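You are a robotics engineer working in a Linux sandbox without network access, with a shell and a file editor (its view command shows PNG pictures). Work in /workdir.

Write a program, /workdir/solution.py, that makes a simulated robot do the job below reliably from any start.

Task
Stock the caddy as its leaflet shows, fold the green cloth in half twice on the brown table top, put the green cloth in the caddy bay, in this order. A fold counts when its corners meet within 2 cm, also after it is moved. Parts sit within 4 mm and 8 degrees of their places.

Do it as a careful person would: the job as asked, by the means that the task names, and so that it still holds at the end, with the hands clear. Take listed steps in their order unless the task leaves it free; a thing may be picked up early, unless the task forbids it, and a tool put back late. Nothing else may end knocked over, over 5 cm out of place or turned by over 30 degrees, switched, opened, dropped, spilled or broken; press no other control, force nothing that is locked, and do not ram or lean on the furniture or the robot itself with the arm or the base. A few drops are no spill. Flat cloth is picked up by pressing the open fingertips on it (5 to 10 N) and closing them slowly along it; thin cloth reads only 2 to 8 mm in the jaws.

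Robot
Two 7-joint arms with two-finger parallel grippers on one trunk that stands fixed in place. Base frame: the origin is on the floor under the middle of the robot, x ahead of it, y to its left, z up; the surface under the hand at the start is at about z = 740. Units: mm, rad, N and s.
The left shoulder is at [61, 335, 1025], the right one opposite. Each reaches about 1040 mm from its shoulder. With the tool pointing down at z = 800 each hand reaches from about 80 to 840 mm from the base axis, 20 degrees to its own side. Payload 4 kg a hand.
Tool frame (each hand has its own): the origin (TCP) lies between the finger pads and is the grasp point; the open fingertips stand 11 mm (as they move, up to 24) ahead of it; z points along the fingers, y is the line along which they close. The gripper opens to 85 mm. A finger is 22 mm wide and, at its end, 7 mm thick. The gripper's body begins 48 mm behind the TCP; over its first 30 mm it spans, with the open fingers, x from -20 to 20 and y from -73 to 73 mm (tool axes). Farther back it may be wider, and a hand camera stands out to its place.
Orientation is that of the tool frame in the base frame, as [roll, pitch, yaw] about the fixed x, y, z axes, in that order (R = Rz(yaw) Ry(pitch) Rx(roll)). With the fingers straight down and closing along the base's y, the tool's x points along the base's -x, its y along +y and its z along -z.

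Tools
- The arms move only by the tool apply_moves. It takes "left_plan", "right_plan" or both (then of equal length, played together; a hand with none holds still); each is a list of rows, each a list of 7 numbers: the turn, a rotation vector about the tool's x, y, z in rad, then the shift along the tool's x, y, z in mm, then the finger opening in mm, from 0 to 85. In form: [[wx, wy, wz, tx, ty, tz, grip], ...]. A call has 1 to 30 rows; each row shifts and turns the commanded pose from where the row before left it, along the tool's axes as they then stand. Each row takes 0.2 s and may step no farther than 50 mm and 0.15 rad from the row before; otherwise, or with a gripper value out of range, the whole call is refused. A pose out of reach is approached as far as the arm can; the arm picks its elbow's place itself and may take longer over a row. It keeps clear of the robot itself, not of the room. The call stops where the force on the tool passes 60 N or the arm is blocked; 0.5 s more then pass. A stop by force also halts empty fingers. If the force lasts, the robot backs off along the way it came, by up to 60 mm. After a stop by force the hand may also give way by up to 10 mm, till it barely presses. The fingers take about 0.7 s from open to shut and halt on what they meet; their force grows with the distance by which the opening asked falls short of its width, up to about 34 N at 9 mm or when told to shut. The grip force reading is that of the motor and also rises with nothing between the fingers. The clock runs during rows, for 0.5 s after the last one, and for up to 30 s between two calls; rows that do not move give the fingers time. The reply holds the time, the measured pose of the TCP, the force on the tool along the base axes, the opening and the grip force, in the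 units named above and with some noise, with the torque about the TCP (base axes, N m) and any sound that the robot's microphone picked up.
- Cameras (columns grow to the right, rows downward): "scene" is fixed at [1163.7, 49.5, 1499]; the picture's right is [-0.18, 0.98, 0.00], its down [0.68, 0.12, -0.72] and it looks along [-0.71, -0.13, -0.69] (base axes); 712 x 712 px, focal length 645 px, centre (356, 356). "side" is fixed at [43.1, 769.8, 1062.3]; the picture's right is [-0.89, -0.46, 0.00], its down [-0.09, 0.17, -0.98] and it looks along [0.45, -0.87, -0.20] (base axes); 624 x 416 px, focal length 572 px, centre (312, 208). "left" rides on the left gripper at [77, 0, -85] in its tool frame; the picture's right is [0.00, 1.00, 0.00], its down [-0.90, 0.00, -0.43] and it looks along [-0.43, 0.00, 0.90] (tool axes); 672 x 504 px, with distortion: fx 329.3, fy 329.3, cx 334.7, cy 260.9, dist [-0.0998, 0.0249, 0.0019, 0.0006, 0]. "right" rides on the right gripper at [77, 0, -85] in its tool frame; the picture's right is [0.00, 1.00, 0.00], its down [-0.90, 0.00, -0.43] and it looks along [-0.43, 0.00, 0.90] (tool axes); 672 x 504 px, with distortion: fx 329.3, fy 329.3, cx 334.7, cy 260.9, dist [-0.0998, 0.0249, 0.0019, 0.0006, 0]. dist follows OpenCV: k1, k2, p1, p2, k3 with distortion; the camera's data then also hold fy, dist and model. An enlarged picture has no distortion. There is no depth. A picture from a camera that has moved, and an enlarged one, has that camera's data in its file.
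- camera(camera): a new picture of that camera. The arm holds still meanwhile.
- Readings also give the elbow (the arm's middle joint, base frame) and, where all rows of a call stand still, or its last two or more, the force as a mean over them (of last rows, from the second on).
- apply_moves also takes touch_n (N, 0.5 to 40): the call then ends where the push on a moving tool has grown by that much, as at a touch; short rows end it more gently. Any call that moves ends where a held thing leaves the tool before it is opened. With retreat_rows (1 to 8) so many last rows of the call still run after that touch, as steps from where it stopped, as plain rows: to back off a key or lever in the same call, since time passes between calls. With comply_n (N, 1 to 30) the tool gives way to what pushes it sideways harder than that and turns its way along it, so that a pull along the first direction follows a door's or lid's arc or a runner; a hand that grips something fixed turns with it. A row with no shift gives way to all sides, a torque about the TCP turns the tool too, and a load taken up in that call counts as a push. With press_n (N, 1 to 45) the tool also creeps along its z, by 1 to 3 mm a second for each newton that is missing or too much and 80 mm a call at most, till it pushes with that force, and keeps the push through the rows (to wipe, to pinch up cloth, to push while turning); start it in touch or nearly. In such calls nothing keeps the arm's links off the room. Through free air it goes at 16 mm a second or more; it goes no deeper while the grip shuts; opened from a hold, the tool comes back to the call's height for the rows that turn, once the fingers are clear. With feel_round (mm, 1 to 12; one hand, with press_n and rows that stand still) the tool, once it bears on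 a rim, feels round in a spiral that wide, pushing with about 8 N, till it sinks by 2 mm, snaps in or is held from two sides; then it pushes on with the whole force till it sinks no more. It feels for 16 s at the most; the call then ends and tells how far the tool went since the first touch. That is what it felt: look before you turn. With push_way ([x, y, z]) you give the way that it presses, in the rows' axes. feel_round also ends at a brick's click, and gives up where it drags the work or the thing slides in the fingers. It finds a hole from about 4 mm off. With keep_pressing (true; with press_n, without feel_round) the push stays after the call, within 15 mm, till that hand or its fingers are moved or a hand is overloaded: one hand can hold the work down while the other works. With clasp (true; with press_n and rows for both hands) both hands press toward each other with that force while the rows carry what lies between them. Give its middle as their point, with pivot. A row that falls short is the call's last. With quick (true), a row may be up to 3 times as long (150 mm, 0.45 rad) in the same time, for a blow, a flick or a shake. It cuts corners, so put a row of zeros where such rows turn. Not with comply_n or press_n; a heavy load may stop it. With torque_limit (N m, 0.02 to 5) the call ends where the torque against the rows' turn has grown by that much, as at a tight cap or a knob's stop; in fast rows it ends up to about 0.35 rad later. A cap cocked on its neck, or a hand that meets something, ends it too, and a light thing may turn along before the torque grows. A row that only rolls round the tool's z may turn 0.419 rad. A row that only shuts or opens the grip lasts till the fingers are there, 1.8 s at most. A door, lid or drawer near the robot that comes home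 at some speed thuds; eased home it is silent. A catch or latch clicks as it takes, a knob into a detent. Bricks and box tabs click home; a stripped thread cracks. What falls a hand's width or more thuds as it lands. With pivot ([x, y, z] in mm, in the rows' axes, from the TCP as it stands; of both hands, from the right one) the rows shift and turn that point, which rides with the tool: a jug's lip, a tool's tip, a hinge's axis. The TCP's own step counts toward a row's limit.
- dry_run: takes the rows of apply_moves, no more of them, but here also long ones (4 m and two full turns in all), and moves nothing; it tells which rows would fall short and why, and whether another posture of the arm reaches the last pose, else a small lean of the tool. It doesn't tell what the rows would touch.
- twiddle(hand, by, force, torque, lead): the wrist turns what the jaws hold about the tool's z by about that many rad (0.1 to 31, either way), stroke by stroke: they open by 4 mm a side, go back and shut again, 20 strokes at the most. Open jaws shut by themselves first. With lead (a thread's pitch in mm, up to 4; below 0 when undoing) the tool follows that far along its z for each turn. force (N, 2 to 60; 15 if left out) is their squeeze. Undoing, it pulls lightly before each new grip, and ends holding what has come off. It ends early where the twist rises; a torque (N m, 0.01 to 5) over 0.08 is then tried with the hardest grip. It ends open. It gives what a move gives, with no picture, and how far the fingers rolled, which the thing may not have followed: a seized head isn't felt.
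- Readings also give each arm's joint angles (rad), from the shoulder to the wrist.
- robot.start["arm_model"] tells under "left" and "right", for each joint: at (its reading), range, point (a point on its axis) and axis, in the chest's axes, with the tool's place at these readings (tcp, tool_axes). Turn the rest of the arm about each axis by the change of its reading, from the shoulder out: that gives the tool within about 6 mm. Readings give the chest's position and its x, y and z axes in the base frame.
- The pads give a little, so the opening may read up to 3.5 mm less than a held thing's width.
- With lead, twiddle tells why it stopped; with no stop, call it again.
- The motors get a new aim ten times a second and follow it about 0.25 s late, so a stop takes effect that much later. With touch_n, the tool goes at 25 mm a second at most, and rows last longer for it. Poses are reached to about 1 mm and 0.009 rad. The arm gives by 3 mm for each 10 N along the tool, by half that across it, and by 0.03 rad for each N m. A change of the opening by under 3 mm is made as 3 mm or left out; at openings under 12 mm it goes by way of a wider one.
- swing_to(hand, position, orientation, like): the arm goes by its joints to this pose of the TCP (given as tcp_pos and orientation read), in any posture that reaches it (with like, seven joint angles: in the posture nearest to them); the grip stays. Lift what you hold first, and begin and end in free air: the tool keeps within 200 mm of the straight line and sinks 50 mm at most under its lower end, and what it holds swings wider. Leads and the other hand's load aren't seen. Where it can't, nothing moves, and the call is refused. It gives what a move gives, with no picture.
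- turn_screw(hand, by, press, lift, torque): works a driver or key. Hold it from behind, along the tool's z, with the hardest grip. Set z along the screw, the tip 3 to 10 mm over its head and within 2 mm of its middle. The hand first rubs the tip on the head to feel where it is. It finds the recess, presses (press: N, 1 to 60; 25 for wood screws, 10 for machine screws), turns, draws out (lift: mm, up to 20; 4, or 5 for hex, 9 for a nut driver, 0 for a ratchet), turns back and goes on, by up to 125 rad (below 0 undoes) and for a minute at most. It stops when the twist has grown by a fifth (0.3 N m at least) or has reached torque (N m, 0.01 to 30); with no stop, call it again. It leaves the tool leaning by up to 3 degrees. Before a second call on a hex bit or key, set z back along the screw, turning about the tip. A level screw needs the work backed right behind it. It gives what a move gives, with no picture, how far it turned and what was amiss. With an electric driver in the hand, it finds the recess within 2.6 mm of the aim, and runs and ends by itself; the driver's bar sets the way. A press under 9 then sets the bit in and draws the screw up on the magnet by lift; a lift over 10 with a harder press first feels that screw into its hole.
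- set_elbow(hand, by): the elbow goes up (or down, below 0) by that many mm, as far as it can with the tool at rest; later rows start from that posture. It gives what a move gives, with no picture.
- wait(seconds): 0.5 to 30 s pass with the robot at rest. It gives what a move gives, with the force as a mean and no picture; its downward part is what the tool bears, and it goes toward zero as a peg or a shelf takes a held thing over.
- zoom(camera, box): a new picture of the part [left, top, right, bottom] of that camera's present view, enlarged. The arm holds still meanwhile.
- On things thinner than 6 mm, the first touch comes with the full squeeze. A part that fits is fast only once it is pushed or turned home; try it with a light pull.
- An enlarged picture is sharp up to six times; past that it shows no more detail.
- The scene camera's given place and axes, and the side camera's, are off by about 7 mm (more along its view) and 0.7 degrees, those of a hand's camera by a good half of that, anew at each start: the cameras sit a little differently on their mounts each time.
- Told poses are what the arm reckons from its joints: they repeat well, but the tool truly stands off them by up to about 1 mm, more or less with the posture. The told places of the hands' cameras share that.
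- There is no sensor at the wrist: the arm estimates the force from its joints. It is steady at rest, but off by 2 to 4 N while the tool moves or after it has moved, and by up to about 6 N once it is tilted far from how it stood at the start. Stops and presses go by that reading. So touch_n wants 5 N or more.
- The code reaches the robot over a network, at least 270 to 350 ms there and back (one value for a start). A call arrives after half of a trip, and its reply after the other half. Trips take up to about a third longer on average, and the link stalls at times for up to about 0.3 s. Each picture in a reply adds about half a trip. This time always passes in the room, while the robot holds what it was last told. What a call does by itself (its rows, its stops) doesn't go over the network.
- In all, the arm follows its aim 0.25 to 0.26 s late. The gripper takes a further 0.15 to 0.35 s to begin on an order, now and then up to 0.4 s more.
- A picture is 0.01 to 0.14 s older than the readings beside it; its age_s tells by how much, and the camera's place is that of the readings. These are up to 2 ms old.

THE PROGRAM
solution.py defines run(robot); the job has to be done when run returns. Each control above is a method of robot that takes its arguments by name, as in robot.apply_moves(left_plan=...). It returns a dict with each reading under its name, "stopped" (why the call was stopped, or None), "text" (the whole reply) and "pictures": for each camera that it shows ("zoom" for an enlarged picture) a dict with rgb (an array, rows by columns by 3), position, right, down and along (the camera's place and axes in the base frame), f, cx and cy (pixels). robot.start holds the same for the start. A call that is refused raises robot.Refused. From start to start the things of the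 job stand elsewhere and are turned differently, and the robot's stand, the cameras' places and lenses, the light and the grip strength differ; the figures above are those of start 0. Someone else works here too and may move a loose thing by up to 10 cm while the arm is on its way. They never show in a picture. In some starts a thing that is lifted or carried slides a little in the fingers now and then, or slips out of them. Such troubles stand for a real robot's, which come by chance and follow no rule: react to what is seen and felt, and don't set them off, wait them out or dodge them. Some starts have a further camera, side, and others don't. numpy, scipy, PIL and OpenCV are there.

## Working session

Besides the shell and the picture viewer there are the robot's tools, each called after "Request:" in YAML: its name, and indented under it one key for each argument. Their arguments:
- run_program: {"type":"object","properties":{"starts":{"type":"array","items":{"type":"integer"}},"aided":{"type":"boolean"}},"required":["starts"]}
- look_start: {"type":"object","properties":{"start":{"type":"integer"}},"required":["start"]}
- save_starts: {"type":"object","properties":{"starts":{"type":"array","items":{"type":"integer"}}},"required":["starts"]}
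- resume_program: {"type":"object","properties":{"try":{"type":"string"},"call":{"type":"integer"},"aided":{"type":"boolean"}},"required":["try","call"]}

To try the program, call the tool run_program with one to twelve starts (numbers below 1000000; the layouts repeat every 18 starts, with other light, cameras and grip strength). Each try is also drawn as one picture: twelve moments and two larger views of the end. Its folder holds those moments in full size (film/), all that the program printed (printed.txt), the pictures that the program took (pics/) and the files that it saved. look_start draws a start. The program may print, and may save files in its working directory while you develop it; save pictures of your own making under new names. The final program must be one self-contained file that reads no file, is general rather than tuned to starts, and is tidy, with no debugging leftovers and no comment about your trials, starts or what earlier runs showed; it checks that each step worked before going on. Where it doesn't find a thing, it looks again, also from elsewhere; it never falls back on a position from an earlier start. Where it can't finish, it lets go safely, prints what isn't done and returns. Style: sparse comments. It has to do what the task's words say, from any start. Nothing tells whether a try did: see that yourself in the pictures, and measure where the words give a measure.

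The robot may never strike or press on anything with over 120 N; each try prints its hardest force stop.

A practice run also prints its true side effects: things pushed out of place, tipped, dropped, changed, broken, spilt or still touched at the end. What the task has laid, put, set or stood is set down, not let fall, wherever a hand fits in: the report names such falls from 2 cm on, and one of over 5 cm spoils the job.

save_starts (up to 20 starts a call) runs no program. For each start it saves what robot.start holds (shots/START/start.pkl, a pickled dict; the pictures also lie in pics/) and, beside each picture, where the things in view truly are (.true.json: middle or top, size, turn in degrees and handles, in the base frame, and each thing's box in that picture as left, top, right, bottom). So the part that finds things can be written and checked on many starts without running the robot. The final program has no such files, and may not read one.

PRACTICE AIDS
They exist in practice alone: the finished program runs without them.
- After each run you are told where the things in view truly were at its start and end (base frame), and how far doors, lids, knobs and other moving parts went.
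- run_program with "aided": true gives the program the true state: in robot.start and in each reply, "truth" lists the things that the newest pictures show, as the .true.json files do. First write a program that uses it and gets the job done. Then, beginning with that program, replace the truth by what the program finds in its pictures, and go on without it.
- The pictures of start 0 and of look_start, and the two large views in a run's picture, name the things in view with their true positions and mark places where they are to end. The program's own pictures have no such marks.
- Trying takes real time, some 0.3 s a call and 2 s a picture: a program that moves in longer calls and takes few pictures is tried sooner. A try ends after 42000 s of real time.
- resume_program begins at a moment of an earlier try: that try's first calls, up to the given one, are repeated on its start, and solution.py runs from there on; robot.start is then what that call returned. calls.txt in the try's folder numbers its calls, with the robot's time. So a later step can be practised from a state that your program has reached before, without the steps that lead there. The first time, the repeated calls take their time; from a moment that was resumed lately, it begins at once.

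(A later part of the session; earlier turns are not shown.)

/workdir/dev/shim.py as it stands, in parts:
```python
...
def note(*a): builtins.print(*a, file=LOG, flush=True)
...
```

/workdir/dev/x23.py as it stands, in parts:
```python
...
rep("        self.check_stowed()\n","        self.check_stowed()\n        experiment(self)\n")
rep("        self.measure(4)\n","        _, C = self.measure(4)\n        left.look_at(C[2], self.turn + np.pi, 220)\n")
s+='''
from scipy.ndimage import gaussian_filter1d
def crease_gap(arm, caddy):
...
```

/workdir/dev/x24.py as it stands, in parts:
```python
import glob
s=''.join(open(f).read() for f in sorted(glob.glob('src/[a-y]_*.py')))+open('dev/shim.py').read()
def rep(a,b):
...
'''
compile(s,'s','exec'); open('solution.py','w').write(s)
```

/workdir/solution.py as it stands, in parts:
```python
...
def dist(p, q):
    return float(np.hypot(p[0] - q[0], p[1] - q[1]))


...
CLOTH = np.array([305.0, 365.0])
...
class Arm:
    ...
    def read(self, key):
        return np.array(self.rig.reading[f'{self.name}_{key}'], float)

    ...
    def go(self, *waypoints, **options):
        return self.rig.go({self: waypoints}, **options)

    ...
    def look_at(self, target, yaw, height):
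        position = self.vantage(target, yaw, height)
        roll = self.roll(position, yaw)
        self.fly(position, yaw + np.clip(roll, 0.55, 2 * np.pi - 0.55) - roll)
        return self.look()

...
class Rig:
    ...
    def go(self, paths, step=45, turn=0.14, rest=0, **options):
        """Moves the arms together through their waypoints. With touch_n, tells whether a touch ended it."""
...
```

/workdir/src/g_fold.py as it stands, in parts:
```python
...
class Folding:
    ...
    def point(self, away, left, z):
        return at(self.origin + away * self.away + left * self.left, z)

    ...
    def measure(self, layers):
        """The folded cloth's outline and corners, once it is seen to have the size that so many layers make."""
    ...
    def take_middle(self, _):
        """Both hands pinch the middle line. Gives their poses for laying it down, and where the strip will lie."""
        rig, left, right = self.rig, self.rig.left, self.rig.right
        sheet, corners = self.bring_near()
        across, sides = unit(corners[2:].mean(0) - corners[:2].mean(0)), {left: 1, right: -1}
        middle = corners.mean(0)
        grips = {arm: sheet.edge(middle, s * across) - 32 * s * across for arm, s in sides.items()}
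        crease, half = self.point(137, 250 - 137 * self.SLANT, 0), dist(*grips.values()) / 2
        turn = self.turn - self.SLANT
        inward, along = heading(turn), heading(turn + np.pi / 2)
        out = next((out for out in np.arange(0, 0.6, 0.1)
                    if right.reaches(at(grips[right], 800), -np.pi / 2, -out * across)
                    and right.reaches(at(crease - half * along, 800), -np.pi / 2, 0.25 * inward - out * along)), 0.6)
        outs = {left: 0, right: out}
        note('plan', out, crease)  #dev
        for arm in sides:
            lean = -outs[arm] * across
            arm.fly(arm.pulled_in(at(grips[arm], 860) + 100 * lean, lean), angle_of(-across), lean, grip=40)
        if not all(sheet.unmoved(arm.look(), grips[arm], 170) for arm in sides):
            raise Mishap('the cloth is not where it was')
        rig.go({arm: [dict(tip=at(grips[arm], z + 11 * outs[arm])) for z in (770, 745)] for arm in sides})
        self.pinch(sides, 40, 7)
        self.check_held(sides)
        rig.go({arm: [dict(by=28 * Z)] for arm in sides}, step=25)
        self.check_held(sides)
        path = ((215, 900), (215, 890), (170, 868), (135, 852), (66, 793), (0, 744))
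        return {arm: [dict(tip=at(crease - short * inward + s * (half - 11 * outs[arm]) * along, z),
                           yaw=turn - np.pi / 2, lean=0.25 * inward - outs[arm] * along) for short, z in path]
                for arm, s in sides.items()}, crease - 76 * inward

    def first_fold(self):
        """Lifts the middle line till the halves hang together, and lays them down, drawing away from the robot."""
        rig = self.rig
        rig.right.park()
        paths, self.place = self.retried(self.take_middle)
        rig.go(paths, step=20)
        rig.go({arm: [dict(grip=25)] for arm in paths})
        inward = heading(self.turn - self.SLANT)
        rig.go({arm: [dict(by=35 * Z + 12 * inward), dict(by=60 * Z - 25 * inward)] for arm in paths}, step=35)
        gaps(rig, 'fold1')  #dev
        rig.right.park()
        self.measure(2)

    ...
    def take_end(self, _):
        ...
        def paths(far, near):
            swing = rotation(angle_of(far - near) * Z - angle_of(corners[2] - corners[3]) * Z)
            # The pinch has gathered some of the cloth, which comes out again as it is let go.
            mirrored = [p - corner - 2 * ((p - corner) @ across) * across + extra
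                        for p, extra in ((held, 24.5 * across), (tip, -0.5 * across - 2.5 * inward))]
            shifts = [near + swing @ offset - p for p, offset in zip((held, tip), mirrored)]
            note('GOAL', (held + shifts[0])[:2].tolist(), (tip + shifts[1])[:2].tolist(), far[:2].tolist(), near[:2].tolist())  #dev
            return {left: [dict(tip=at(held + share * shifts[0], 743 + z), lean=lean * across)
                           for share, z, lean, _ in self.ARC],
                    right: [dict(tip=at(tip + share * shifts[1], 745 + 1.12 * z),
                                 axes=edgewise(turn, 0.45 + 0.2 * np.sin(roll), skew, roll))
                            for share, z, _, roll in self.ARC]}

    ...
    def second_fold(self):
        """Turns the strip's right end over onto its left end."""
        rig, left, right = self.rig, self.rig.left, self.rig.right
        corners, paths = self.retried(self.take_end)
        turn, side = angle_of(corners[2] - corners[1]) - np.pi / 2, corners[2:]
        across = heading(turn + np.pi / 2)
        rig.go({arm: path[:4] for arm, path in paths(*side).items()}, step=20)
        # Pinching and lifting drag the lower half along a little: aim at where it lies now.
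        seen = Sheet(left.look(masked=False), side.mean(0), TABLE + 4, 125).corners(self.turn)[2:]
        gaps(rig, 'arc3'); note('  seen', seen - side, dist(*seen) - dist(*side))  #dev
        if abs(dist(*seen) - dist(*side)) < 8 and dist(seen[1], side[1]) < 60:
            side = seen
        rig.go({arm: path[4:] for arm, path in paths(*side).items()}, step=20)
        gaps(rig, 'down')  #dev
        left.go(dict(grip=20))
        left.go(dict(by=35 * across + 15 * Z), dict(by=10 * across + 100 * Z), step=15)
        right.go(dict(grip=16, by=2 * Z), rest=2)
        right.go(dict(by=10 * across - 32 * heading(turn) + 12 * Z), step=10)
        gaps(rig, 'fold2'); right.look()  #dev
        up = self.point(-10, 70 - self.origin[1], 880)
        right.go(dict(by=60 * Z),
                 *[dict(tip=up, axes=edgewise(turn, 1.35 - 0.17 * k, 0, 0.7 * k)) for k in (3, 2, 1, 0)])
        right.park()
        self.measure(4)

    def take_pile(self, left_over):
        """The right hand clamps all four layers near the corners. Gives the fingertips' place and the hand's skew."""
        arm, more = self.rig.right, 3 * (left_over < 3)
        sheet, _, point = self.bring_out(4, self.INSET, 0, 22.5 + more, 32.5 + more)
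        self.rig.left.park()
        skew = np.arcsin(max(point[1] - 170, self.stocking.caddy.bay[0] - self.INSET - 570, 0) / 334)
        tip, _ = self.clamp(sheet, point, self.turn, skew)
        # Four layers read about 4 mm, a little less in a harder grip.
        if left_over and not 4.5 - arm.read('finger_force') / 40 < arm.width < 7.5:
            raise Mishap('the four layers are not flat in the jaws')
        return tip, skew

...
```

```bash
cd /workdir; python3 - <<'EOF'
f='src/g_fold.py'; s=open(f).read()
def rep(a,b):
    global s
    assert s.count(a)==1,a; s=s.replace(a,b)
rep("""        crease, half = self.point(137, 250 - 137 * self.SLANT, 0), dist(*grips.values()) / 2
""","""        # Where a ruck shortens the middle line, the hands part and draw it taut.
        crease, half = self.point(137, 250 - 137 * self.SLANT, 0), max(dist(*grips.values()) / 2, CLOTH[1] / 2 - 31.5)
""")
rep("(tip, -0.5 * across - 2.5 * inward)","(tip, -0.3 * across - inward)")
rep("22.5 + more, 32.5 + more","22 + more, 32 + more")
open(f,'w').write(s)
EOF
cat > dev/x25.py <<'EOF'
import glob
s=''.join(open(f).read() for f in sorted(glob.glob('src/[a-y]_*.py')))+open('dev/shim.py').read()
def rep(a,b):
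    global s
    assert s.count(a)==1,a; s=s.replace(a,b)
rep("        self.measure(4)\n","        _, C = self.measure(4)\n        left.look_at(C[2], self.turn + np.pi, 220)\n")
rep("        rig.go(paths, step=20)\n","        rig.go(paths, step=20)\n        note('taut', [(a.width, a.read('contact_force')) for a in paths])\n")
compile(s,'s','exec'); open('solution.py','w').write(s)
EOF
python3 dev/x25.py; awk 'length>120 && !/#dev/' src/g_fold.py
```

```text
(no output)
```

Request:
run_program:
  starts: [559,577,595,554,572,556,552,553,557,563,562,558]
  aided: true

```text
start 559: the program ran to its end; ended at 397 s after 191 calls; force stops 0; side effects: none; picture: runs/059_start559/film.png
truly, at the start (base frame, mm): blue caddy middle [617.0, -213.0, 773.0], turned -86.0 degrees; filler tub middle [536.0, -36.0, 761.0], turned -29.0 degrees; roller sleeve middle [692.0, -16.0, 778.0], turned 94.0 degrees; stain bottle middle [608.0, -17.0, 773.0], turned 150.0 degrees; green cloth middle [673.0, 227.0, 742.0], its own corners [[555.0, 15.0, 741.0], [810.0, 69.0, 741.0], [796.0, 418.0, 742.0], [495.0, 375.0, 741.0]], 99% lying open; brown table top top [780.0, 325.0, 740.0], turned -90.0 degrees; caddy bay top [652.0, -211.0, 746.0], turned -86.0 degrees; white mailer right inner wall middle [590.0, 487.0, 741.0], turned to 0.0 degrees (shut 90.0, open 0.0); leaflet middle [915.0, -95.0, 873.0], turned -89.0 degrees
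truly, at the end (base frame, mm): blue caddy middle [617.0, -214.0, 773.0], turned -86.0 degrees; filler tub middle [485.0, -162.0, 767.0], turned -84.0 degrees; roller sleeve middle [491.0, -229.0, 800.0], turned 68.0 degrees; stain bottle middle [494.0, -285.0, 779.0], turned 178.0 degrees; green cloth middle [667.0, -221.0, 756.0], its own corners [[740.0, -129.0, 750.0], [730.0, -132.0, 751.0], [731.0, -137.0, 747.0], [731.0, -141.0, 748.0]], 24% lying open; brown table top top [780.0, 325.0, 740.0], turned -90.0 degrees; caddy bay top [652.0, -211.0, 746.0], turned -86.0 degrees; white mailer right front ear middle [505.0, 560.0, 741.0], turned to -0.0 degrees (shut 90.0, open 0.0); white mailer right inner wall middle [590.0, 487.0, 741.0], turned to 0.0 degrees (shut 90.0, open 0.0); white mailer right wall top middle [590.0, 519.0, 741.0], turned to 0.0 degrees (shut 90.0, open 0.0); white mailer right outer wall middle [590.0, 552.0, 741.0], turned to -0.0 degrees (shut 90.0, open 0.0); white mailer front wall middle [504.0, 670.0, 741.0], turned to 0.0 degrees (shut 90.0, open 0.0); white mailer middle [590.0, 670.0, 741.0], turned -90.0 degrees; white mailer right back ear middle [674.0, 560.0, 741.0], turned to 0.0 degrees (shut 90.0, open 0.0); white mailer left front ear middle [505.0, 780.0, 741.0], turned to -0.0 degrees (shut 90.0, open 0.0); white mailer back wall middle [676.0, 670.0, 741.0], turned to -0.0 degrees (shut 90.0, open 0.0)
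truly, parts that move: white mailer right inner wall turns from 90 (shut) to 0 (open) degrees: 0 at the start, 0 to 0 on the way, 0 at the end; white mailer right front ear turns from 90 (shut) to 0 (open) degrees: -0 at the start, -0 to -0 on the way, -0 at the end; white mailer right wall top turns from 90 (shut) to 0 (open) degrees: 0 at the start, 0 to 0 on the way, 0 at the end; white mailer right outer wall turns from 90 (shut) to 0 (open) degrees: -0 at the start, -0 to -0 on the way, -0 at the end; white mailer front wall turns from 90 (shut) to 0 (open) degrees: 0 at the start, 0 to 0 on the way, 0 at the end; white mailer right back ear turns from 90 (shut) to 0 (open) degrees: 0 at the start, 0 to 0 on the way, 0 at the end; white mailer left front ear turns from 90 (shut) to 0 (open) degrees: -0 at the start, -0 to -0 on the way, -0 at the end; white mailer back wall turns from 90 (shut) to 0 (open) degrees: -0 at the start, -0 to -0 on the way, -0 at the end

start 577: the program ran to its end; ended at 367 s after 162 calls; force stops 0; side effects: none; picture: runs/059_start577/film.png
truly, at the start (base frame, mm): blue caddy middle [617.0, -214.0, 773.0], turned -86.0 degrees; filler tub middle [536.0, -36.0, 761.0], turned -29.0 degrees; roller sleeve middle [692.0, -16.0, 778.0], turned 94.0 degrees; stain bottle middle [608.0, -17.0, 773.0], turned 150.0 degrees; green cloth middle [673.0, 227.0, 742.0], its own corners [[555.0, 15.0, 741.0], [810.0, 69.0, 741.0], [796.0, 417.0, 742.0], [495.0, 374.0, 741.0]], 99% lying open; brown table top top [780.0, 325.0, 740.0], turned -90.0 degrees; caddy bay top [652.0, -211.0, 746.0], turned -86.0 degrees; white mailer right inner wall middle [590.0, 487.0, 741.0], turned to 0.0 degrees (shut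 90.0, open 0.0)
truly, at the end (base frame, mm): blue caddy middle [617.0, -214.0, 773.0], turned -86.0 degrees; filler tub middle [486.0, -163.0, 767.0], turned -101.0 degrees; roller sleeve middle [491.0, -228.0, 800.0], turned 69.0 degrees; stain bottle middle [495.0, -285.0, 779.0], turned -147.0 degrees; green cloth middle [668.0, -222.0, 756.0], its own corners [[744.0, -133.0, 749.0], [735.0, -136.0, 751.0], [733.0, -139.0, 747.0], [733.0, -142.0, 748.0]], 24% lying open; brown table top top [780.0, 325.0, 740.0], turned -90.0 degrees; caddy bay top [652.0, -211.0, 746.0], turned -86.0 degrees; white mailer right front ear middle [505.0, 560.0, 741.0], turned to -0.0 degrees (shut 90.0, open 0.0); white mailer right inner wall middle [590.0, 487.0, 741.0], turned to 0.0 degrees (shut 90.0, open 0.0); white mailer right wall top middle [590.0, 519.0, 741.0], turned to 0.0 degrees (shut 90.0, open 0.0); white mailer right outer wall middle [590.0, 552.0, 741.0], turned to -0.0 degrees (shut 90.0, open 0.0); white mailer front wall middle [504.0, 670.0, 741.0], turned to 0.0 degrees (shut 90.0, open 0.0); white mailer left front ear middle [505.0, 780.0, 741.0], turned to -0.0 degrees (shut 90.0, open 0.0)
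truly, parts that move: white mailer right inner wall turns from 90 (shut) to 0 (open) degrees: 0 at the start, 0 to 0 on the way, 0 at the end; white mailer right front ear turns from 90 (shut) to 0 (open) degrees: -0 at the start, -0 to -0 on the way, -0 at the end; white mailer right wall top turns from 90 (shut) to 0 (open) degrees: 0 at the start, 0 to 0 on the way, 0 at the end; white mailer right outer wall turns from 90 (shut) to 0 (open) degrees: -0 at the start, -0 to -0 on the way, -0 at the end; white mailer front wall turns from 90 (shut) to 0 (open) degrees: 0 at the start, 0 to 0 on the way, 0 at the end; white mailer right back ear turns from 90 (shut) to 0 (open) degrees: 0 at the start, 0 to 0 on the way, 0 at the end; white mailer left front ear turns from 90 (shut) to 0 (open) degrees: -0 at the start, -0 to -0 on the way, -0 at the end; white mailer back wall turns from 90 (shut) to 0 (open) degrees: -0 at the start, -0 to -0 on the way, -0 at the end

start 595: the program ran to its end; ended at 344 s after 153 calls; force stops 0; side effects: none; picture: runs/059_start595/film.png
truly, at the start (base frame, mm): blue caddy middle [617.0, -213.0, 773.0], turned -86.0 degrees; filler tub middle [536.0, -36.0, 761.0], turned -29.0 degrees; roller sleeve middle [692.0, -16.0, 778.0], turned 94.0 degrees; stain bottle middle [608.0, -17.0, 773.0], turned 150.0 degrees; green cloth middle [673.0, 227.0, 742.0], its own corners [[555.0, 15.0, 741.0], [810.0, 69.0, 741.0], [796.0, 418.0, 742.0], [495.0, 375.0, 741.0]], 99% lying open; brown table top top [780.0, 325.0, 740.0], turned -90.0 degrees; caddy bay top [652.0, -211.0, 746.0], turned -86.0 degrees; white mailer right inner wall middle [590.0, 487.0, 741.0], turned to 0.0 degrees (shut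 90.0, open 0.0); white mailer right wall top middle [590.0, 519.0, 741.0], turned to 0.0 degrees (shut 90.0, open 0.0)
truly, at the end (base frame, mm): blue caddy middle [617.0, -213.0, 773.0], turned -86.0 degrees; filler tub middle [486.0, -163.0, 767.0], turned -33.0 degrees; roller sleeve middle [491.0, -229.0, 800.0], turned 69.0 degrees; stain bottle middle [494.0, -285.0, 779.0], turned -147.0 degrees; green cloth middle [666.0, -219.0, 753.0], its own corners [[747.0, -133.0, 751.0], [737.0, -136.0, 752.0], [738.0, -134.0, 747.0], [736.0, -135.0, 749.0]], 26% lying open; brown table top top [780.0, 325.0, 740.0], turned -90.0 degrees; caddy bay top [652.0, -211.0, 746.0], turned -86.0 degrees; white mailer right front ear middle [505.0, 560.0, 741.0], turned to -0.0 degrees (shut 90.0, open 0.0); white mailer right inner wall middle [590.0, 487.0, 741.0], turned to 0.0 degrees (shut 90.0, open 0.0); white mailer right wall top middle [590.0, 519.0, 741.0], turned to 0.0 degrees (shut 90.0, open 0.0); white mailer right outer wall middle [590.0, 552.0, 741.0], turned to -0.0 degrees (shut 90.0, open 0.0); white mailer front wall middle [504.0, 670.0, 741.0], turned to 0.0 degrees (shut 90.0, open 0.0); white mailer middle [590.0, 670.0, 741.0], turned -90.0 degrees; white mailer right back ear middle [674.0, 560.0, 741.0], turned to 0.0 degrees (shut 90.0, open 0.0); white mailer back wall middle [676.0, 670.0, 741.0], turned to -0.0 degrees (shut 90.0, open 0.0)
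truly, parts that move: white mailer right inner wall turns from 90 (shut) to 0 (open) degrees: 0 at the start, 0 to 0 on the way, 0 at the end; white mailer right wall top turns from 90 (shut) to 0 (open) degrees: 0 at the start, 0 to 0 on the way, 0 at the end; white mailer right front ear turns from 90 (shut) to 0 (open) degrees: -0 at the start, -0 to -0 on the way, -0 at the end; white mailer right outer wall turns from 90 (shut) to 0 (open) degrees: -0 at the start, -0 to -0 on the way, -0 at the end; white mailer front wall turns from 90 (shut) to 0 (open) degrees: 0 at the start, 0 to 0 on the way, 0 at the end; white mailer right back ear turns from 90 (shut) to 0 (open) degrees: 0 at the start, 0 to 0 on the way, 0 at the end; white mailer back wall turns from 90 (shut) to 0 (open) degrees: -0 at the start, -0 to -0 on the way, -0 at the end; white mailer right lid wing turns from 90 (shut) to 0 (open) degrees: 0 at the start, 0 to 0 on the way, 0 at the end

start 554: the program ran to its end; ended at 313 s after 141 calls; force stops 0; side effects: none; picture: runs/059_start554/film.png
truly, at the start (base frame, mm): blue caddy middle [668.0, -265.0, 773.0], turned -90.0 degrees; filler tub middle [498.0, -110.0, 761.0], turned -163.0 degrees; roller sleeve middle [829.0, -106.0, 778.0], turned -6.0 degrees; stain bottle middle [622.0, -122.0, 773.0], turned 12.0 degrees; green cloth middle [609.0, 202.0, 741.0], its own corners [[465.0, 0.0, 741.0], [769.0, 27.0, 741.0], [745.0, 391.0, 741.0], [441.0, 364.0, 741.0]], 100% lying open; brown table top top [780.0, 275.0, 740.0], turned -90.0 degrees; caddy bay top [703.0, -266.0, 746.0], turned -90.0 degrees
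truly, at the end (base frame, mm): blue caddy middle [668.0, -265.0, 773.0], turned -90.0 degrees; filler tub middle [541.0, -204.0, 767.0], turned 113.0 degrees; roller sleeve middle [539.0, -270.0, 800.0], turned -22.0 degrees; stain bottle middle [539.0, -327.0, 779.0], turned 27.0 degrees; green cloth middle [715.0, -278.0, 753.0], its own corners [[806.0, -199.0, 749.0], [793.0, -199.0, 752.0], [796.0, -204.0, 747.0], [793.0, -205.0, 748.0]], 27% lying open; brown table top top [780.0, 275.0, 740.0], turned -90.0 degrees; caddy bay top [703.0, -266.0, 746.0], turned -90.0 degrees; white mailer right front ear middle [505.0, 510.0, 741.0], turned to -0.0 degrees (shut 90.0, open 0.0); white mailer front wall middle [504.0, 620.0, 741.0], turned to 0.0 degrees (shut 90.0, open 0.0); white mailer right wall top middle [590.0, 469.0, 741.0], turned to 0.0 degrees (shut 90.0, open 0.0); white mailer right outer wall middle [590.0, 502.0, 741.0], turned to -0.0 degrees (shut 90.0, open 0.0); white mailer right inner wall middle [590.0, 437.0, 741.0], turned to 0.0 degrees (shut 90.0, open 0.0); white mailer middle [590.0, 620.0, 741.0], turned -90.0 degrees; white mailer left front ear middle [505.0, 730.0, 741.0], turned to -0.0 degrees (shut 90.0, open 0.0); white mailer right back ear middle [674.0, 510.0, 741.0], turned to 0.0 degrees (shut 90.0, open 0.0); white mailer back wall middle [676.0, 620.0, 741.0], turned to -0.0 degrees (shut 90.0, open 0.0)
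truly, parts that move: white mailer right front ear turns from 90 (shut) to 0 (open) degrees: -0 at the start, -0 to -0 on the way, -0 at the end; white mailer front wall turns from 90 (shut) to 0 (open) degrees: 0 at the start, 0 to 0 on the way, 0 at the end; white mailer right wall top turns from 90 (shut) to 0 (open) degrees: 0 at the start, 0 to 0 on the way, 0 at the end; white mailer right outer wall turns from 90 (shut) to 0 (open) degrees: -0 at the start, -0 to -0 on the way, -0 at the end; white mailer right inner wall turns from 90 (shut) to 0 (open) degrees: 0 at the start, 0 to 0 on the way, 0 at the end; white mailer left front ear turns from 90 (shut) to 0 (open) degrees: -0 at the start, -0 to -0 on the way, -0 at the end; white mailer right back ear turns from 90 (shut) to 0 (open) degrees: 0 at the start, 0 to 0 on the way, 0 at the end; white mailer back wall turns from 90 (shut) to 0 (open) degrees: -0 at the start, -0 to -0 on the way, -0 at the end

start 572: the program ran to its end; ended at 456 s after 204 calls; force stops 0; side effects: none; picture: runs/059_start572/film.png
truly, at the start (base frame, mm): blue caddy middle [668.0, -265.0, 773.0], turned -90.0 degrees; filler tub middle [498.0, -110.0, 761.0], turned -163.0 degrees; roller sleeve middle [829.0, -106.0, 778.0], turned -6.0 degrees; stain bottle middle [622.0, -122.0, 773.0], turned 12.0 degrees; green cloth middle [609.0, 202.0, 741.0], its own corners [[465.0, 0.0, 741.0], [769.0, 27.0, 741.0], [745.0, 391.0, 741.0], [441.0, 364.0, 741.0]], 100% lying open; brown table top top [780.0, 275.0, 740.0], turned -90.0 degrees; caddy bay top [703.0, -266.0, 746.0], turned -90.0 degrees
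truly, at the end (base frame, mm): blue caddy middle [668.0, -266.0, 773.0], turned -90.0 degrees; filler tub middle [540.0, -206.0, 767.0], turned 91.0 degrees; roller sleeve middle [539.0, -271.0, 800.0], turned -22.0 degrees; stain bottle middle [540.0, -328.0, 779.0], turned -79.0 degrees; green cloth middle [715.0, -275.0, 754.0], its own corners [[795.0, -188.0, 749.0], [789.0, -195.0, 752.0], [790.0, -193.0, 747.0], [786.0, -194.0, 749.0]], 26% lying open; brown table top top [780.0, 275.0, 740.0], turned -90.0 degrees; caddy bay top [703.0, -266.0, 746.0], turned -90.0 degrees; white mailer right front ear middle [505.0, 510.0, 741.0], turned to -0.0 degrees (shut 90.0, open 0.0); white mailer front wall middle [504.0, 620.0, 741.0], turned to 0.0 degrees (shut 90.0, open 0.0); white mailer right wall top middle [590.0, 469.0, 741.0], turned to 0.0 degrees (shut 90.0, open 0.0); white mailer right outer wall middle [590.0, 502.0, 741.0], turned to -0.0 degrees (shut 90.0, open 0.0); white mailer right inner wall middle [590.0, 437.0, 741.0], turned to 0.0 degrees (shut 90.0, open 0.0); white mailer middle [590.0, 620.0, 741.0], turned -90.0 degrees; white mailer left front ear middle [505.0, 730.0, 741.0], turned to -0.0 degrees (shut 90.0, open 0.0); white mailer right back ear middle [674.0, 510.0, 741.0], turned to 0.0 degrees (shut 90.0, open 0.0); white mailer back wall middle [676.0, 620.0, 741.0], turned to -0.0 degrees (shut 90.0, open 0.0)
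truly, parts that move: white mailer right front ear turns from 90 (shut) to 0 (open) degrees: -0 at the start, -0 to -0 on the way, -0 at the end; white mailer front wall turns from 90 (shut) to 0 (open) degrees: 0 at the start, 0 to 0 on the way, 0 at the end; white mailer right wall top turns from 90 (shut) to 0 (open) degrees: 0 at the start, 0 to 0 on the way, 0 at the end; white mailer right outer wall turns from 90 (shut) to 0 (open) degrees: -0 at the start, -0 to -0 on the way, -0 at the end; white mailer right inner wall turns from 90 (shut) to 0 (open) degrees: 0 at the start, 0 to 0 on the way, 0 at the end; white mailer left front ear turns from 90 (shut) to 0 (open) degrees: -0 at the start, -0 to -0 on the way, -0 at the end; white mailer right back ear turns from 90 (shut) to 0 (open) degrees: 0 at the start, 0 to 0 on the way, 0 at the end; white mailer back wall turns from 90 (shut) to 0 (open) degrees: -0 at the start, -0 to -0 on the way, -0 at the end

start 556: the program ran to its end; ended at 324 s after 142 calls; force stops 0; side effects: none; picture: runs/059_start556/film.png
truly, at the start (base frame, mm): blue caddy middle [568.0, -298.0, 773.0], turned -94.0 degrees; filler tub middle [510.0, -130.0, 761.0], turned 78.0 degrees; roller sleeve middle [750.0, -70.0, 778.0], turned -169.0 degrees; stain bottle middle [730.0, -134.0, 773.0], turned -177.0 degrees; green cloth middle [586.0, 166.0, 741.0], its own corners [[452.0, -43.0, 741.0], [754.0, -1.0, 741.0], [712.0, 361.0, 741.0], [411.0, 318.0, 741.0]], 100% lying open; brown table top top [730.0, 225.0, 740.0], turned -90.0 degrees; caddy bay top [603.0, -301.0, 746.0], turned -94.0 degrees; white mailer right inner wall middle [540.0, 387.0, 741.0], turned to 0.0 degrees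 (shut 90.0, open 0.0); white mailer right wall top middle [540.0, 419.0, 741.0], turned to 0.0 degrees (shut 90.0, open 0.0)
truly, at the end (base frame, mm): blue caddy middle [568.0, -298.0, 773.0], turned -94.0 degrees; filler tub middle [445.0, -229.0, 767.0], turned 22.0 degrees; roller sleeve middle [439.0, -295.0, 800.0], turned 24.0 degrees; stain bottle middle [436.0, -352.0, 779.0], turned 82.0 degrees; green cloth middle [609.0, -304.0, 754.0], its own corners [[700.0, -229.0, 747.0], [691.0, -235.0, 752.0], [692.0, -233.0, 747.0], [686.0, -233.0, 748.0]], 25% lying open; brown table top top [730.0, 225.0, 740.0], turned -90.0 degrees; caddy bay top [603.0, -300.0, 746.0], turned -94.0 degrees; white mailer right front ear middle [455.0, 460.0, 741.0], turned to -0.0 degrees (shut 90.0, open 0.0); white mailer front wall middle [454.0, 570.0, 741.0], turned to 0.0 degrees (shut 90.0, open 0.0); white mailer right outer wall middle [540.0, 452.0, 741.0], turned to -0.0 degrees (shut 90.0, open 0.0); white mailer right wall top middle [540.0, 419.0, 741.0], turned to 0.0 degrees (shut 90.0, open 0.0); white mailer middle [540.0, 570.0, 741.0], turned -90.0 degrees; white mailer right inner wall middle [540.0, 387.0, 741.0], turned to 0.0 degrees (shut 90.0, open 0.0); white mailer right back ear middle [624.0, 460.0, 741.0], turned to 0.0 degrees (shut 90.0, open 0.0); white mailer back wall middle [626.0, 570.0, 741.0], turned to -0.0 degrees (shut 90.0, open 0.0); white mailer right lid wing middle [711.0, 472.0, 741.0], turned to 0.0 degrees (shut 90.0, open 0.0)
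truly, parts that move: white mailer right inner wall turns from 90 (shut) to 0 (open) degrees: 0 at the start, 0 to 0 on the way, 0 at the end; white mailer right wall top turns from 90 (shut) to 0 (open) degrees: 0 at the start, 0 to 0 on the way, 0 at the end; white mailer right front ear turns from 90 (shut) to 0 (open) degrees: -0 at the start, -0 to -0 on the way, -0 at the end; white mailer front wall turns from 90 (shut) to 0 (open) degrees: 0 at the start, 0 to 0 on the way, 0 at the end; white mailer right outer wall turns from 90 (shut) to 0 (open) degrees: -0 at the start, -0 to -0 on the way, -0 at the end; white mailer left front ear turns from 90 (shut) to 0 (open) degrees: -0 at the start, -0 to -0 on the way, -0 at the end; white mailer right back ear turns from 90 (shut) to 0 (open) degrees: 0 at the start, 0 to 0 on the way, 0 at the end; white mailer back wall turns from 90 (shut) to 0 (open) degrees: -0 at the start, -0 to -0 on the way, -0 at the end

start 552: the program ran to its end; ended at 336 s after 157 calls; force stops 0; side effects: none; picture: runs/059_start552/film.png
truly, at the start (base frame, mm): blue caddy middle [587.0, -319.0, 773.0], turned -94.0 degrees; filler tub middle [425.0, -130.0, 761.0], turned 13.0 degrees; roller sleeve middle [685.0, -116.0, 778.0], turned 152.0 degrees; stain bottle middle [605.0, -159.0, 773.0], turned -123.0 degrees; green cloth middle [539.0, 150.0, 741.0], its own corners [[426.0, -71.0, 741.0], [722.0, 0.0, 741.0], [646.0, 356.0, 741.0], [349.0, 286.0, 741.0]], 100% lying open; brown table top top [680.0, 225.0, 740.0], turned -90.0 degrees; caddy bay top [622.0, -321.0, 746.0], turned -94.0 degrees
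truly, at the end (base frame, mm): blue caddy middle [587.0, -319.0, 773.0], turned -94.0 degrees; filler tub middle [464.0, -251.0, 767.0], turned -44.0 degrees; roller sleeve middle [459.0, -317.0, 800.0], turned 134.0 degrees; stain bottle middle [455.0, -373.0, 779.0], turned -51.0 degrees; green cloth middle [629.0, -325.0, 756.0], its own corners [[722.0, -254.0, 747.0], [713.0, -258.0, 751.0], [712.0, -257.0, 747.0], [707.0, -259.0, 749.0]], 23% lying open; brown table top top [680.0, 225.0, 740.0], turned -90.0 degrees; caddy bay top [622.0, -321.0, 746.0], turned -94.0 degrees; white mailer right front ear middle [405.0, 460.0, 741.0], turned to -0.0 degrees (shut 90.0, open 0.0); white mailer front wall middle [404.0, 570.0, 741.0], turned to 0.0 degrees (shut 90.0, open 0.0); white mailer right outer wall middle [490.0, 452.0, 741.0], turned to -0.0 degrees (shut 90.0, open 0.0); white mailer right wall top middle [490.0, 419.0, 741.0], turned to 0.0 degrees (shut 90.0, open 0.0); white mailer middle [490.0, 570.0, 741.0], turned -90.0 degrees; white mailer right inner wall middle [490.0, 387.0, 741.0], turned to 0.0 degrees (shut 90.0, open 0.0); white mailer right back ear middle [574.0, 460.0, 741.0], turned to 0.0 degrees (shut 90.0, open 0.0); white mailer left front ear middle [405.0, 680.0, 741.0], turned to -0.0 degrees (shut 90.0, open 0.0); white mailer back wall middle [576.0, 570.0, 741.0], turned to -0.0 degrees (shut 90.0, open 0.0)
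truly, parts that move: white mailer right front ear turns from 90 (shut) to 0 (open) degrees: -0 at the start, -0 to -0 on the way, -0 at the end; white mailer front wall turns from 90 (shut) to 0 (open) degrees: 0 at the start, 0 to 0 on the way, 0 at the end; white mailer right outer wall turns from 90 (shut) to 0 (open) degrees: -0 at the start, -0 to -0 on the way, -0 at the end; white mailer right wall top turns from 90 (shut) to 0 (open) degrees: 0 at the start, 0 to 0 on the way, 0 at the end; white mailer right inner wall turns from 90 (shut) to 0 (open) degrees: 0 at the start, 0 to 0 on the way, 0 at the end; white mailer right back ear turns from 90 (shut) to 0 (open) degrees: 0 at the start, 0 to 0 on the way, 0 at the end; white mailer left front ear turns from 90 (shut) to 0 (open) degrees: -0 at the start, -0 to -0 on the way, -0 at the end; white mailer back wall turns from 90 (shut) to 0 (open) degrees: -0 at the start, -0 to -0 on the way, -0 at the end

start 553: the program ran to its end; ended at 528 s after 226 calls; force stops 0; side effects: none; picture: runs/059_start553/film.png
truly, at the start (base frame, mm): blue caddy middle [600.0, -366.0, 773.0], turned -93.0 degrees; filler tub middle [566.0, -213.0, 761.0], turned -97.0 degrees; roller sleeve middle [642.0, -174.0, 778.0], turned 138.0 degrees; stain bottle middle [476.0, -199.0, 773.0], turned 135.0 degrees; green cloth middle [586.0, 109.0, 741.0], its own corners [[454.0, -102.0, 741.0], [756.0, -57.0, 741.0], [711.0, 305.0, 741.0], [409.0, 260.0, 741.0]], 100% lying open; brown table top top [730.0, 175.0, 740.0], turned -90.0 degrees; caddy bay top [635.0, -368.0, 746.0], turned -93.0 degrees
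truly, at the end (base frame, mm): blue caddy middle [576.0, -357.0, 773.0], turned -95.0 degrees; filler tub middle [454.0, -287.0, 767.0], turned -176.0 degrees; roller sleeve middle [448.0, -352.0, 800.0], turned -174.0 degrees; stain bottle middle [444.0, -408.0, 779.0], turned 160.0 degrees; green cloth middle [624.0, -370.0, 754.0], its own corners [[710.0, -288.0, 749.0], [703.0, -295.0, 752.0], [705.0, -294.0, 747.0], [700.0, -295.0, 748.0]], 26% lying open; brown table top top [730.0, 175.0, 740.0], turned -90.0 degrees; caddy bay top [611.0, -360.0, 746.0], turned -95.0 degrees; white mailer front wall middle [454.0, 520.0, 741.0], turned to 0.0 degrees (shut 90.0, open 0.0); white mailer right front ear middle [455.0, 410.0, 741.0], turned to -0.0 degrees (shut 90.0, open 0.0); white mailer middle [540.0, 520.0, 741.0], turned -90.0 degrees; white mailer left front ear middle [455.0, 630.0, 741.0], turned to -0.0 degrees (shut 90.0, open 0.0); white mailer right outer wall middle [540.0, 402.0, 741.0], turned to -0.0 degrees (shut 90.0, open 0.0); white mailer right wall top middle [540.0, 369.0, 741.0], turned to 0.0 degrees (shut 90.0, open 0.0); white mailer right inner wall middle [540.0, 337.0, 741.0], turned to 0.0 degrees (shut 90.0, open 0.0); white mailer left outer wall middle [540.0, 638.0, 741.0], turned to -0.0 degrees (shut 90.0, open 0.0); white mailer back wall middle [626.0, 520.0, 741.0], turned to -0.0 degrees (shut 90.0, open 0.0)
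truly, parts that move: white mailer front wall turns from 90 (shut) to 0 (open) degrees: 0 at the start, 0 to 0 on the way, 0 at the end; white mailer right front ear turns from 90 (shut) to 0 (open) degrees: -0 at the start, -0 to -0 on the way, -0 at the end; white mailer right outer wall turns from 90 (shut) to 0 (open) degrees: -0 at the start, -0 to -0 on the way, -0 at the end; white mailer right wall top turns from 90 (shut) to 0 (open) degrees: 0 at the start, 0 to 0 on the way, 0 at the end; white mailer right inner wall turns from 90 (shut) to 0 (open) degrees: 0 at the start, 0 to 0 on the way, 0 at the end; white mailer left outer wall turns from 90 (shut) to 0 (open) degrees: -0 at the start, -0 to -0 on the way, -0 at the end; white mailer back wall turns from 90 (shut) to 0 (open) degrees: -0 at the start, -0 to -0 on the way, -0 at the end; white mailer right back ear turns from 90 (shut) to 0 (open) degrees: 0 at the start, 0 to 0 on the way, 0 at the end

start 557: the program ran to its end; ended at 297 s after 141 calls; force stops 0; side effects: none; picture: runs/059_start557/film.png
truly, at the start (base frame, mm): blue caddy middle [545.0, -367.0, 773.0], turned -89.0 degrees; filler tub middle [631.0, -197.0, 761.0], turned 122.0 degrees; roller sleeve middle [479.0, -162.0, 778.0], turned -133.0 degrees; stain bottle middle [405.0, -229.0, 773.0], turned -40.0 degrees; green cloth middle [557.0, 68.0, 741.0], its own corners [[380.0, -107.0, 741.0], [684.0, -132.0, 741.0], [722.0, 231.0, 741.0], [418.0, 255.0, 741.0]], 100% lying open; brown table top top [680.0, 175.0, 740.0], turned -90.0 degrees; caddy bay top [580.0, -367.0, 746.0], turned -89.0 degrees; white mailer right inner wall middle [490.0, 337.0, 741.0], turned to 0.0 degrees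 (shut 90.0, open 0.0); white mailer right wall top middle [490.0, 369.0, 741.0], turned to 0.0 degrees (shut 90.0, open 0.0)
truly, at the end (base frame, mm): blue caddy middle [545.0, -367.0, 773.0], turned -89.0 degrees; filler tub middle [417.0, -309.0, 767.0], turned 108.0 degrees; roller sleeve middle [417.0, -374.0, 800.0], turned -162.0 degrees; stain bottle middle [418.0, -431.0, 779.0], turned -24.0 degrees; green cloth middle [587.0, -375.0, 754.0], its own corners [[672.0, -288.0, 747.0], [664.0, -297.0, 752.0], [664.0, -294.0, 747.0], [657.0, -295.0, 749.0]], 26% lying open; brown table top top [680.0, 175.0, 740.0], turned -90.0 degrees; caddy bay top [580.0, -367.0, 746.0], turned -89.0 degrees; white mailer front wall middle [404.0, 520.0, 741.0], turned to 0.0 degrees (shut 90.0, open 0.0); white mailer right front ear middle [405.0, 410.0, 741.0], turned to -0.0 degrees (shut 90.0, open 0.0); white mailer middle [490.0, 520.0, 741.0], turned -90.0 degrees; white mailer right outer wall middle [490.0, 402.0, 741.0], turned to -0.0 degrees (shut 90.0, open 0.0); white mailer left front ear middle [405.0, 630.0, 741.0], turned to -0.0 degrees (shut 90.0, open 0.0); white mailer right wall top middle [490.0, 369.0, 741.0], turned to 0.0 degrees (shut 90.0, open 0.0); white mailer right inner wall middle [490.0, 337.0, 741.0], turned to 0.0 degrees (shut 90.0, open 0.0); white mailer left outer wall middle [490.0, 638.0, 741.0], turned to -0.0 degrees (shut 90.0, open 0.0); white mailer back wall middle [576.0, 520.0, 741.0], turned to -0.0 degrees (shut 90.0, open 0.0)
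truly, parts that move: white mailer right inner wall turns from 90 (shut) to 0 (open) degrees: 0 at the start, 0 to 0 on the way, 0 at the end; white mailer right wall top turns from 90 (shut) to 0 (open) degrees: 0 at the start, 0 to 0 on the way, 0 at the end; white mailer front wall turns from 90 (shut) to 0 (open) degrees: 0 at the start, 0 to 0 on the way, 0 at the end; white mailer right front ear turns from 90 (shut) to 0 (open) degrees: -0 at the start, -0 to -0 on the way, -0 at the end; white mailer right outer wall turns from 90 (shut) to 0 (open) degrees: -0 at the start, -0 to -0 on the way, -0 at the end; white mailer left front ear turns from 90 (shut) to 0 (open) degrees: -0 at the start, -0 to -0 on the way, -0 at the end; white mailer left outer wall turns from 90 (shut) to 0 (open) degrees: -0 at the start, -0 to -0 on the way, -0 at the end; white mailer back wall turns from 90 (shut) to 0 (open) degrees: -0 at the start, -0 to -0 on the way, -0 at the end

start 563: the program ran to its end; ended at 313 s after 141 calls; force stops 0; side effects: none; picture: runs/059_start563/film.png
truly, at the start (base frame, mm): blue caddy middle [610.0, -221.0, 773.0], turned -94.0 degrees; filler tub middle [632.0, -48.0, 761.0], turned -83.0 degrees; roller sleeve middle [514.0, -35.0, 778.0], turned -174.0 degrees; stain bottle middle [711.0, -20.0, 773.0], turned -94.0 degrees; green cloth middle [572.0, 241.0, 741.0], its own corners [[412.0, 51.0, 741.0], [717.0, 53.0, 741.0], [723.0, 418.0, 741.0], [418.0, 415.0, 741.0]], 100% lying open; brown table top top [730.0, 325.0, 740.0], turned -90.0 degrees; caddy bay top [645.0, -223.0, 746.0], turned -94.0 degrees; white mailer right inner wall middle [540.0, 487.0, 741.0], turned to 0.0 degrees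 (shut 90.0, open 0.0); white mailer right wall top middle [540.0, 519.0, 741.0], turned to 0.0 degrees (shut 90.0, open 0.0); white mailer right outer wall middle [540.0, 552.0, 741.0], turned to -0.0 degrees (shut 90.0, open 0.0); white mailer right front ear middle [455.0, 560.0, 741.0], turned to -0.0 degrees (shut 90.0, open 0.0)
truly, at the end (base frame, mm): blue caddy middle [610.0, -221.0, 773.0], turned -93.0 degrees; filler tub middle [487.0, -153.0, 767.0], turned -164.0 degrees; roller sleeve middle [481.0, -220.0, 800.0], turned 175.0 degrees; stain bottle middle [479.0, -276.0, 779.0], turned -38.0 degrees; green cloth middle [652.0, -229.0, 751.0], its own corners [[749.0, -156.0, 749.0], [738.0, -161.0, 752.0], [741.0, -162.0, 747.0], [738.0, -163.0, 748.0]], 27% lying open; brown table top top [730.0, 325.0, 740.0], turned -90.0 degrees; caddy bay top [645.0, -223.0, 746.0], turned -93.0 degrees; white mailer right front ear middle [455.0, 560.0, 741.0], turned to -0.0 degrees (shut 90.0, open 0.0); white mailer right inner wall middle [540.0, 487.0, 741.0], turned to 0.0 degrees (shut 90.0, open 0.0); white mailer right wall top middle [540.0, 519.0, 741.0], turned to 0.0 degrees (shut 90.0, open 0.0); white mailer right outer wall middle [540.0, 552.0, 741.0], turned to -0.0 degrees (shut 90.0, open 0.0); white mailer front wall middle [454.0, 670.0, 741.0], turned to 0.0 degrees (shut 90.0, open 0.0); white mailer middle [540.0, 670.0, 741.0], turned -90.0 degrees; white mailer right back ear middle [624.0, 560.0, 741.0], turned to 0.0 degrees (shut 90.0, open 0.0); white mailer left front ear middle [455.0, 780.0, 741.0], turned to -0.0 degrees (shut 90.0, open 0.0); white mailer back wall middle [626.0, 670.0, 741.0], turned to -0.0 degrees (shut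 90.0, open 0.0)
truly, parts that move: white mailer right inner wall turns from 90 (shut) to 0 (open) degrees: 0 at the start, 0 to 0 on the way, 0 at the end; white mailer right wall top turns from 90 (shut) to 0 (open) degrees: 0 at the start, 0 to 0 on the way, 0 at the end; white mailer right outer wall turns from 90 (shut) to 0 (open) degrees: -0 at the start, -0 to -0 on the way, -0 at the end; white mailer right front ear turns from 90 (shut) to 0 (open) degrees: -0 at the start, -0 to -0 on the way, -0 at the end; white mailer front wall turns from 90 (shut) to 0 (open) degrees: 0 at the start, 0 to 0 on the way, 0 at the end; white mailer right back ear turns from 90 (shut) to 0 (open) degrees: 0 at the start, 0 to 0 on the way, 0 at the end; white mailer left front ear turns from 90 (shut) to 0 (open) degrees: -0 at the start, -0 to -0 on the way, -0 at the end; white mailer back wall turns from 90 (shut) to 0 (open) degrees: -0 at the start, -0 to -0 on the way, -0 at the end

start 562: the program ran to its end; ended at 306 s after 143 calls; force stops 0; side effects: none; picture: runs/059_start562/film.png
truly, at the start (base frame, mm): blue caddy middle [513.0, -364.0, 773.0], turned -91.0 degrees; filler tub middle [706.0, -125.0, 761.0], turned 80.0 degrees; roller sleeve middle [653.0, -205.0, 778.0], turned -27.0 degrees; stain bottle middle [496.0, -170.0, 773.0], turned 81.0 degrees; green cloth middle [586.0, 98.0, 741.0], its own corners [[415.0, -83.0, 741.0], [719.0, -98.0, 741.0], [746.0, 266.0, 741.0], [441.0, 281.0, 741.0]], 100% lying open; brown table top top [680.0, 175.0, 740.0], turned -90.0 degrees; caddy bay top [548.0, -364.0, 746.0], turned -91.0 degrees; white mailer right inner wall middle [490.0, 337.0, 741.0], turned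 to 0.0 degrees (shut 90.0, open 0.0); white mailer right wall top middle [490.0, 369.0, 741.0], turned to 0.0 degrees (shut 90.0, open 0.0); white mailer right outer wall middle [490.0, 402.0, 741.0], turned to -0.0 degrees (shut 90.0, open 0.0); white mailer right front ear middle [405.0, 410.0, 741.0], turned to -0.0 degrees (shut 90.0, open 0.0)
truly, at the end (base frame, mm): blue caddy middle [513.0, -364.0, 773.0], turned -91.0 degrees; filler tub middle [386.0, -302.0, 767.0], turned -116.0 degrees; roller sleeve middle [384.0, -368.0, 800.0], turned -162.0 degrees; stain bottle middle [384.0, -425.0, 779.0], turned 154.0 degrees; green cloth middle [555.0, -370.0, 753.0], its own corners [[644.0, -289.0, 749.0], [636.0, -296.0, 752.0], [638.0, -294.0, 747.0], [633.0, -293.0, 749.0]], 26% lying open; brown table top top [680.0, 175.0, 740.0], turned -90.0 degrees; caddy bay top [548.0, -364.0, 746.0], turned -91.0 degrees; white mailer front wall middle [404.0, 520.0, 741.0], turned to 0.0 degrees (shut 90.0, open 0.0); white mailer right front ear middle [405.0, 410.0, 741.0], turned to -0.0 degrees (shut 90.0, open 0.0); white mailer middle [490.0, 520.0, 741.0], turned -90.0 degrees; white mailer right outer wall middle [490.0, 402.0, 741.0], turned to -0.0 degrees (shut 90.0, open 0.0); white mailer left front ear middle [405.0, 630.0, 741.0], turned to -0.0 degrees (shut 90.0, open 0.0); white mailer right wall top middle [490.0, 369.0, 741.0], turned to 0.0 degrees (shut 90.0, open 0.0); white mailer right inner wall middle [490.0, 337.0, 741.0], turned to 0.0 degrees (shut 90.0, open 0.0); white mailer left outer wall middle [490.0, 638.0, 741.0], turned to -0.0 degrees (shut 90.0, open 0.0); white mailer back wall middle [576.0, 520.0, 741.0], turned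 to -0.0 degrees (shut 90.0, open 0.0)
truly, parts that move: white mailer right inner wall turns from 90 (shut) to 0 (open) degrees: 0 at the start, 0 to 0 on the way, 0 at the end; white mailer right wall top turns from 90 (shut) to 0 (open) degrees: 0 at the start, 0 to 0 on the way, 0 at the end; white mailer right outer wall turns from 90 (shut) to 0 (open) degrees: -0 at the start, -0 to -0 on the way, -0 at the end; white mailer right front ear turns from 90 (shut) to 0 (open) degrees: -0 at the start, -0 to -0 on the way, -0 at the end; white mailer front wall turns from 90 (shut) to 0 (open) degrees: 0 at the start, 0 to 0 on the way, 0 at the end; white mailer left outer wall turns from 90 (shut) to 0 (open) degrees: -0 at the start, -0 to -0 on the way, -0 at the end; white mailer back wall turns from 90 (shut) to 0 (open) degrees: -0 at the start, -0 to -0 on the way, -0 at the end; white mailer right back ear turns from 90 (shut) to 0 (open) degrees: 0 at the start, 0 to 0 on the way, 0 at the end

start 558: the program ran to its end; ended at 304 s after 141 calls; force stops 0; side effects: none; picture: runs/059_start558/film.png
truly, at the start (base frame, mm): blue caddy middle [570.0, -308.0, 773.0], turned -90.0 degrees; filler tub middle [717.0, -27.0, 761.0], turned 116.0 degrees; roller sleeve middle [702.0, -115.0, 778.0], turned -26.0 degrees; stain bottle middle [401.0, -156.0, 773.0], turned 150.0 degrees; green cloth middle [548.0, 122.0, 741.0], its own corners [[386.0, -67.0, 741.0], [691.0, -67.0, 741.0], [699.0, 297.0, 741.0], [394.0, 298.0, 741.0]], 100% lying open; brown table top top [680.0, 225.0, 740.0], turned -90.0 degrees; caddy bay top [605.0, -308.0, 746.0], turned -90.0 degrees; white mailer right inner wall middle [490.0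, 387.0, 741.0], turned to 0.0 degrees (shut 90.0, open 0.0); white mailer right wall top middle [490.0, 419.0, 741.0], turned to 0.0 degrees (shut 90.0, open 0.0); leaflet middle [870.0, -93.0, 873.0], turned -91.0 degrees
truly, at the end (base frame, mm): blue caddy middle [570.0, -308.0, 773.0], turned -90.0 degrees; filler tub middle [442.0, -249.0, 767.0], turned 101.0 degrees; roller sleeve middle [442.0, -315.0, 800.0], turned -101.0 degrees; stain bottle middle [443.0, -372.0, 779.0], turned -151.0 degrees; green cloth middle [619.0, -314.0, 755.0], its own corners [[692.0, -222.0, 747.0], [689.0, -231.0, 752.0], [691.0, -232.0, 747.0], [685.0, -234.0, 749.0]], 26% lying open; brown table top top [680.0, 225.0, 740.0], turned -90.0 degrees; caddy bay top [605.0, -308.0, 746.0], turned -90.0 degrees; white mailer right front ear middle [405.0, 460.0, 741.0], turned to -0.0 degrees (shut 90.0, open 0.0); white mailer front wall middle [404.0, 570.0, 741.0], turned to 0.0 degrees (shut 90.0, open 0.0); white mailer right outer wall middle [490.0, 452.0, 741.0], turned to -0.0 degrees (shut 90.0, open 0.0); white mailer right wall top middle [490.0, 419.0, 741.0], turned to 0.0 degrees (shut 90.0, open 0.0); white mailer middle [490.0, 570.0, 741.0], turned -90.0 degrees; white mailer right inner wall middle [490.0, 387.0, 741.0], turned to 0.0 degrees (shut 90.0, open 0.0); white mailer left front ear middle [405.0, 680.0, 741.0], turned to -0.0 degrees (shut 90.0, open 0.0); white mailer back wall middle [576.0, 570.0, 741.0], turned to -0.0 degrees (shut 90.0, open 0.0); white mailer left back ear middle [575.0, 680.0, 741.0], turned to 0.0 degrees (shut 90.0, open 0.0)
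truly, parts that move: white mailer right inner wall turns from 90 (shut) to 0 (open) degrees: 0 at the start, 0 to 0 on the way, 0 at the end; white mailer right wall top turns from 90 (shut) to 0 (open) degrees: 0 at the start, 0 to 0 on the way, 0 at the end; white mailer right front ear turns from 90 (shut) to 0 (open) degrees: -0 at the start, -0 to -0 on the way, -0 at the end; white mailer front wall turns from 90 (shut) to 0 (open) degrees: 0 at the start, 0 to 0 on the way, 0 at the end; white mailer right outer wall turns from 90 (shut) to 0 (open) degrees: -0 at the start, -0 to -0 on the way, -0 at the end; white mailer right back ear turns from 90 (shut) to 0 (open) degrees: 0 at the start, 0 to 0 on the way, 0 at the end; white mailer left front ear turns from 90 (shut) to 0 (open) degrees: -0 at the start, -0 to -0 on the way, -0 at the end; white mailer back wall turns from 90 (shut) to 0 (open) degrees: -0 at the start, -0 to -0 on the way, -0 at the end
```

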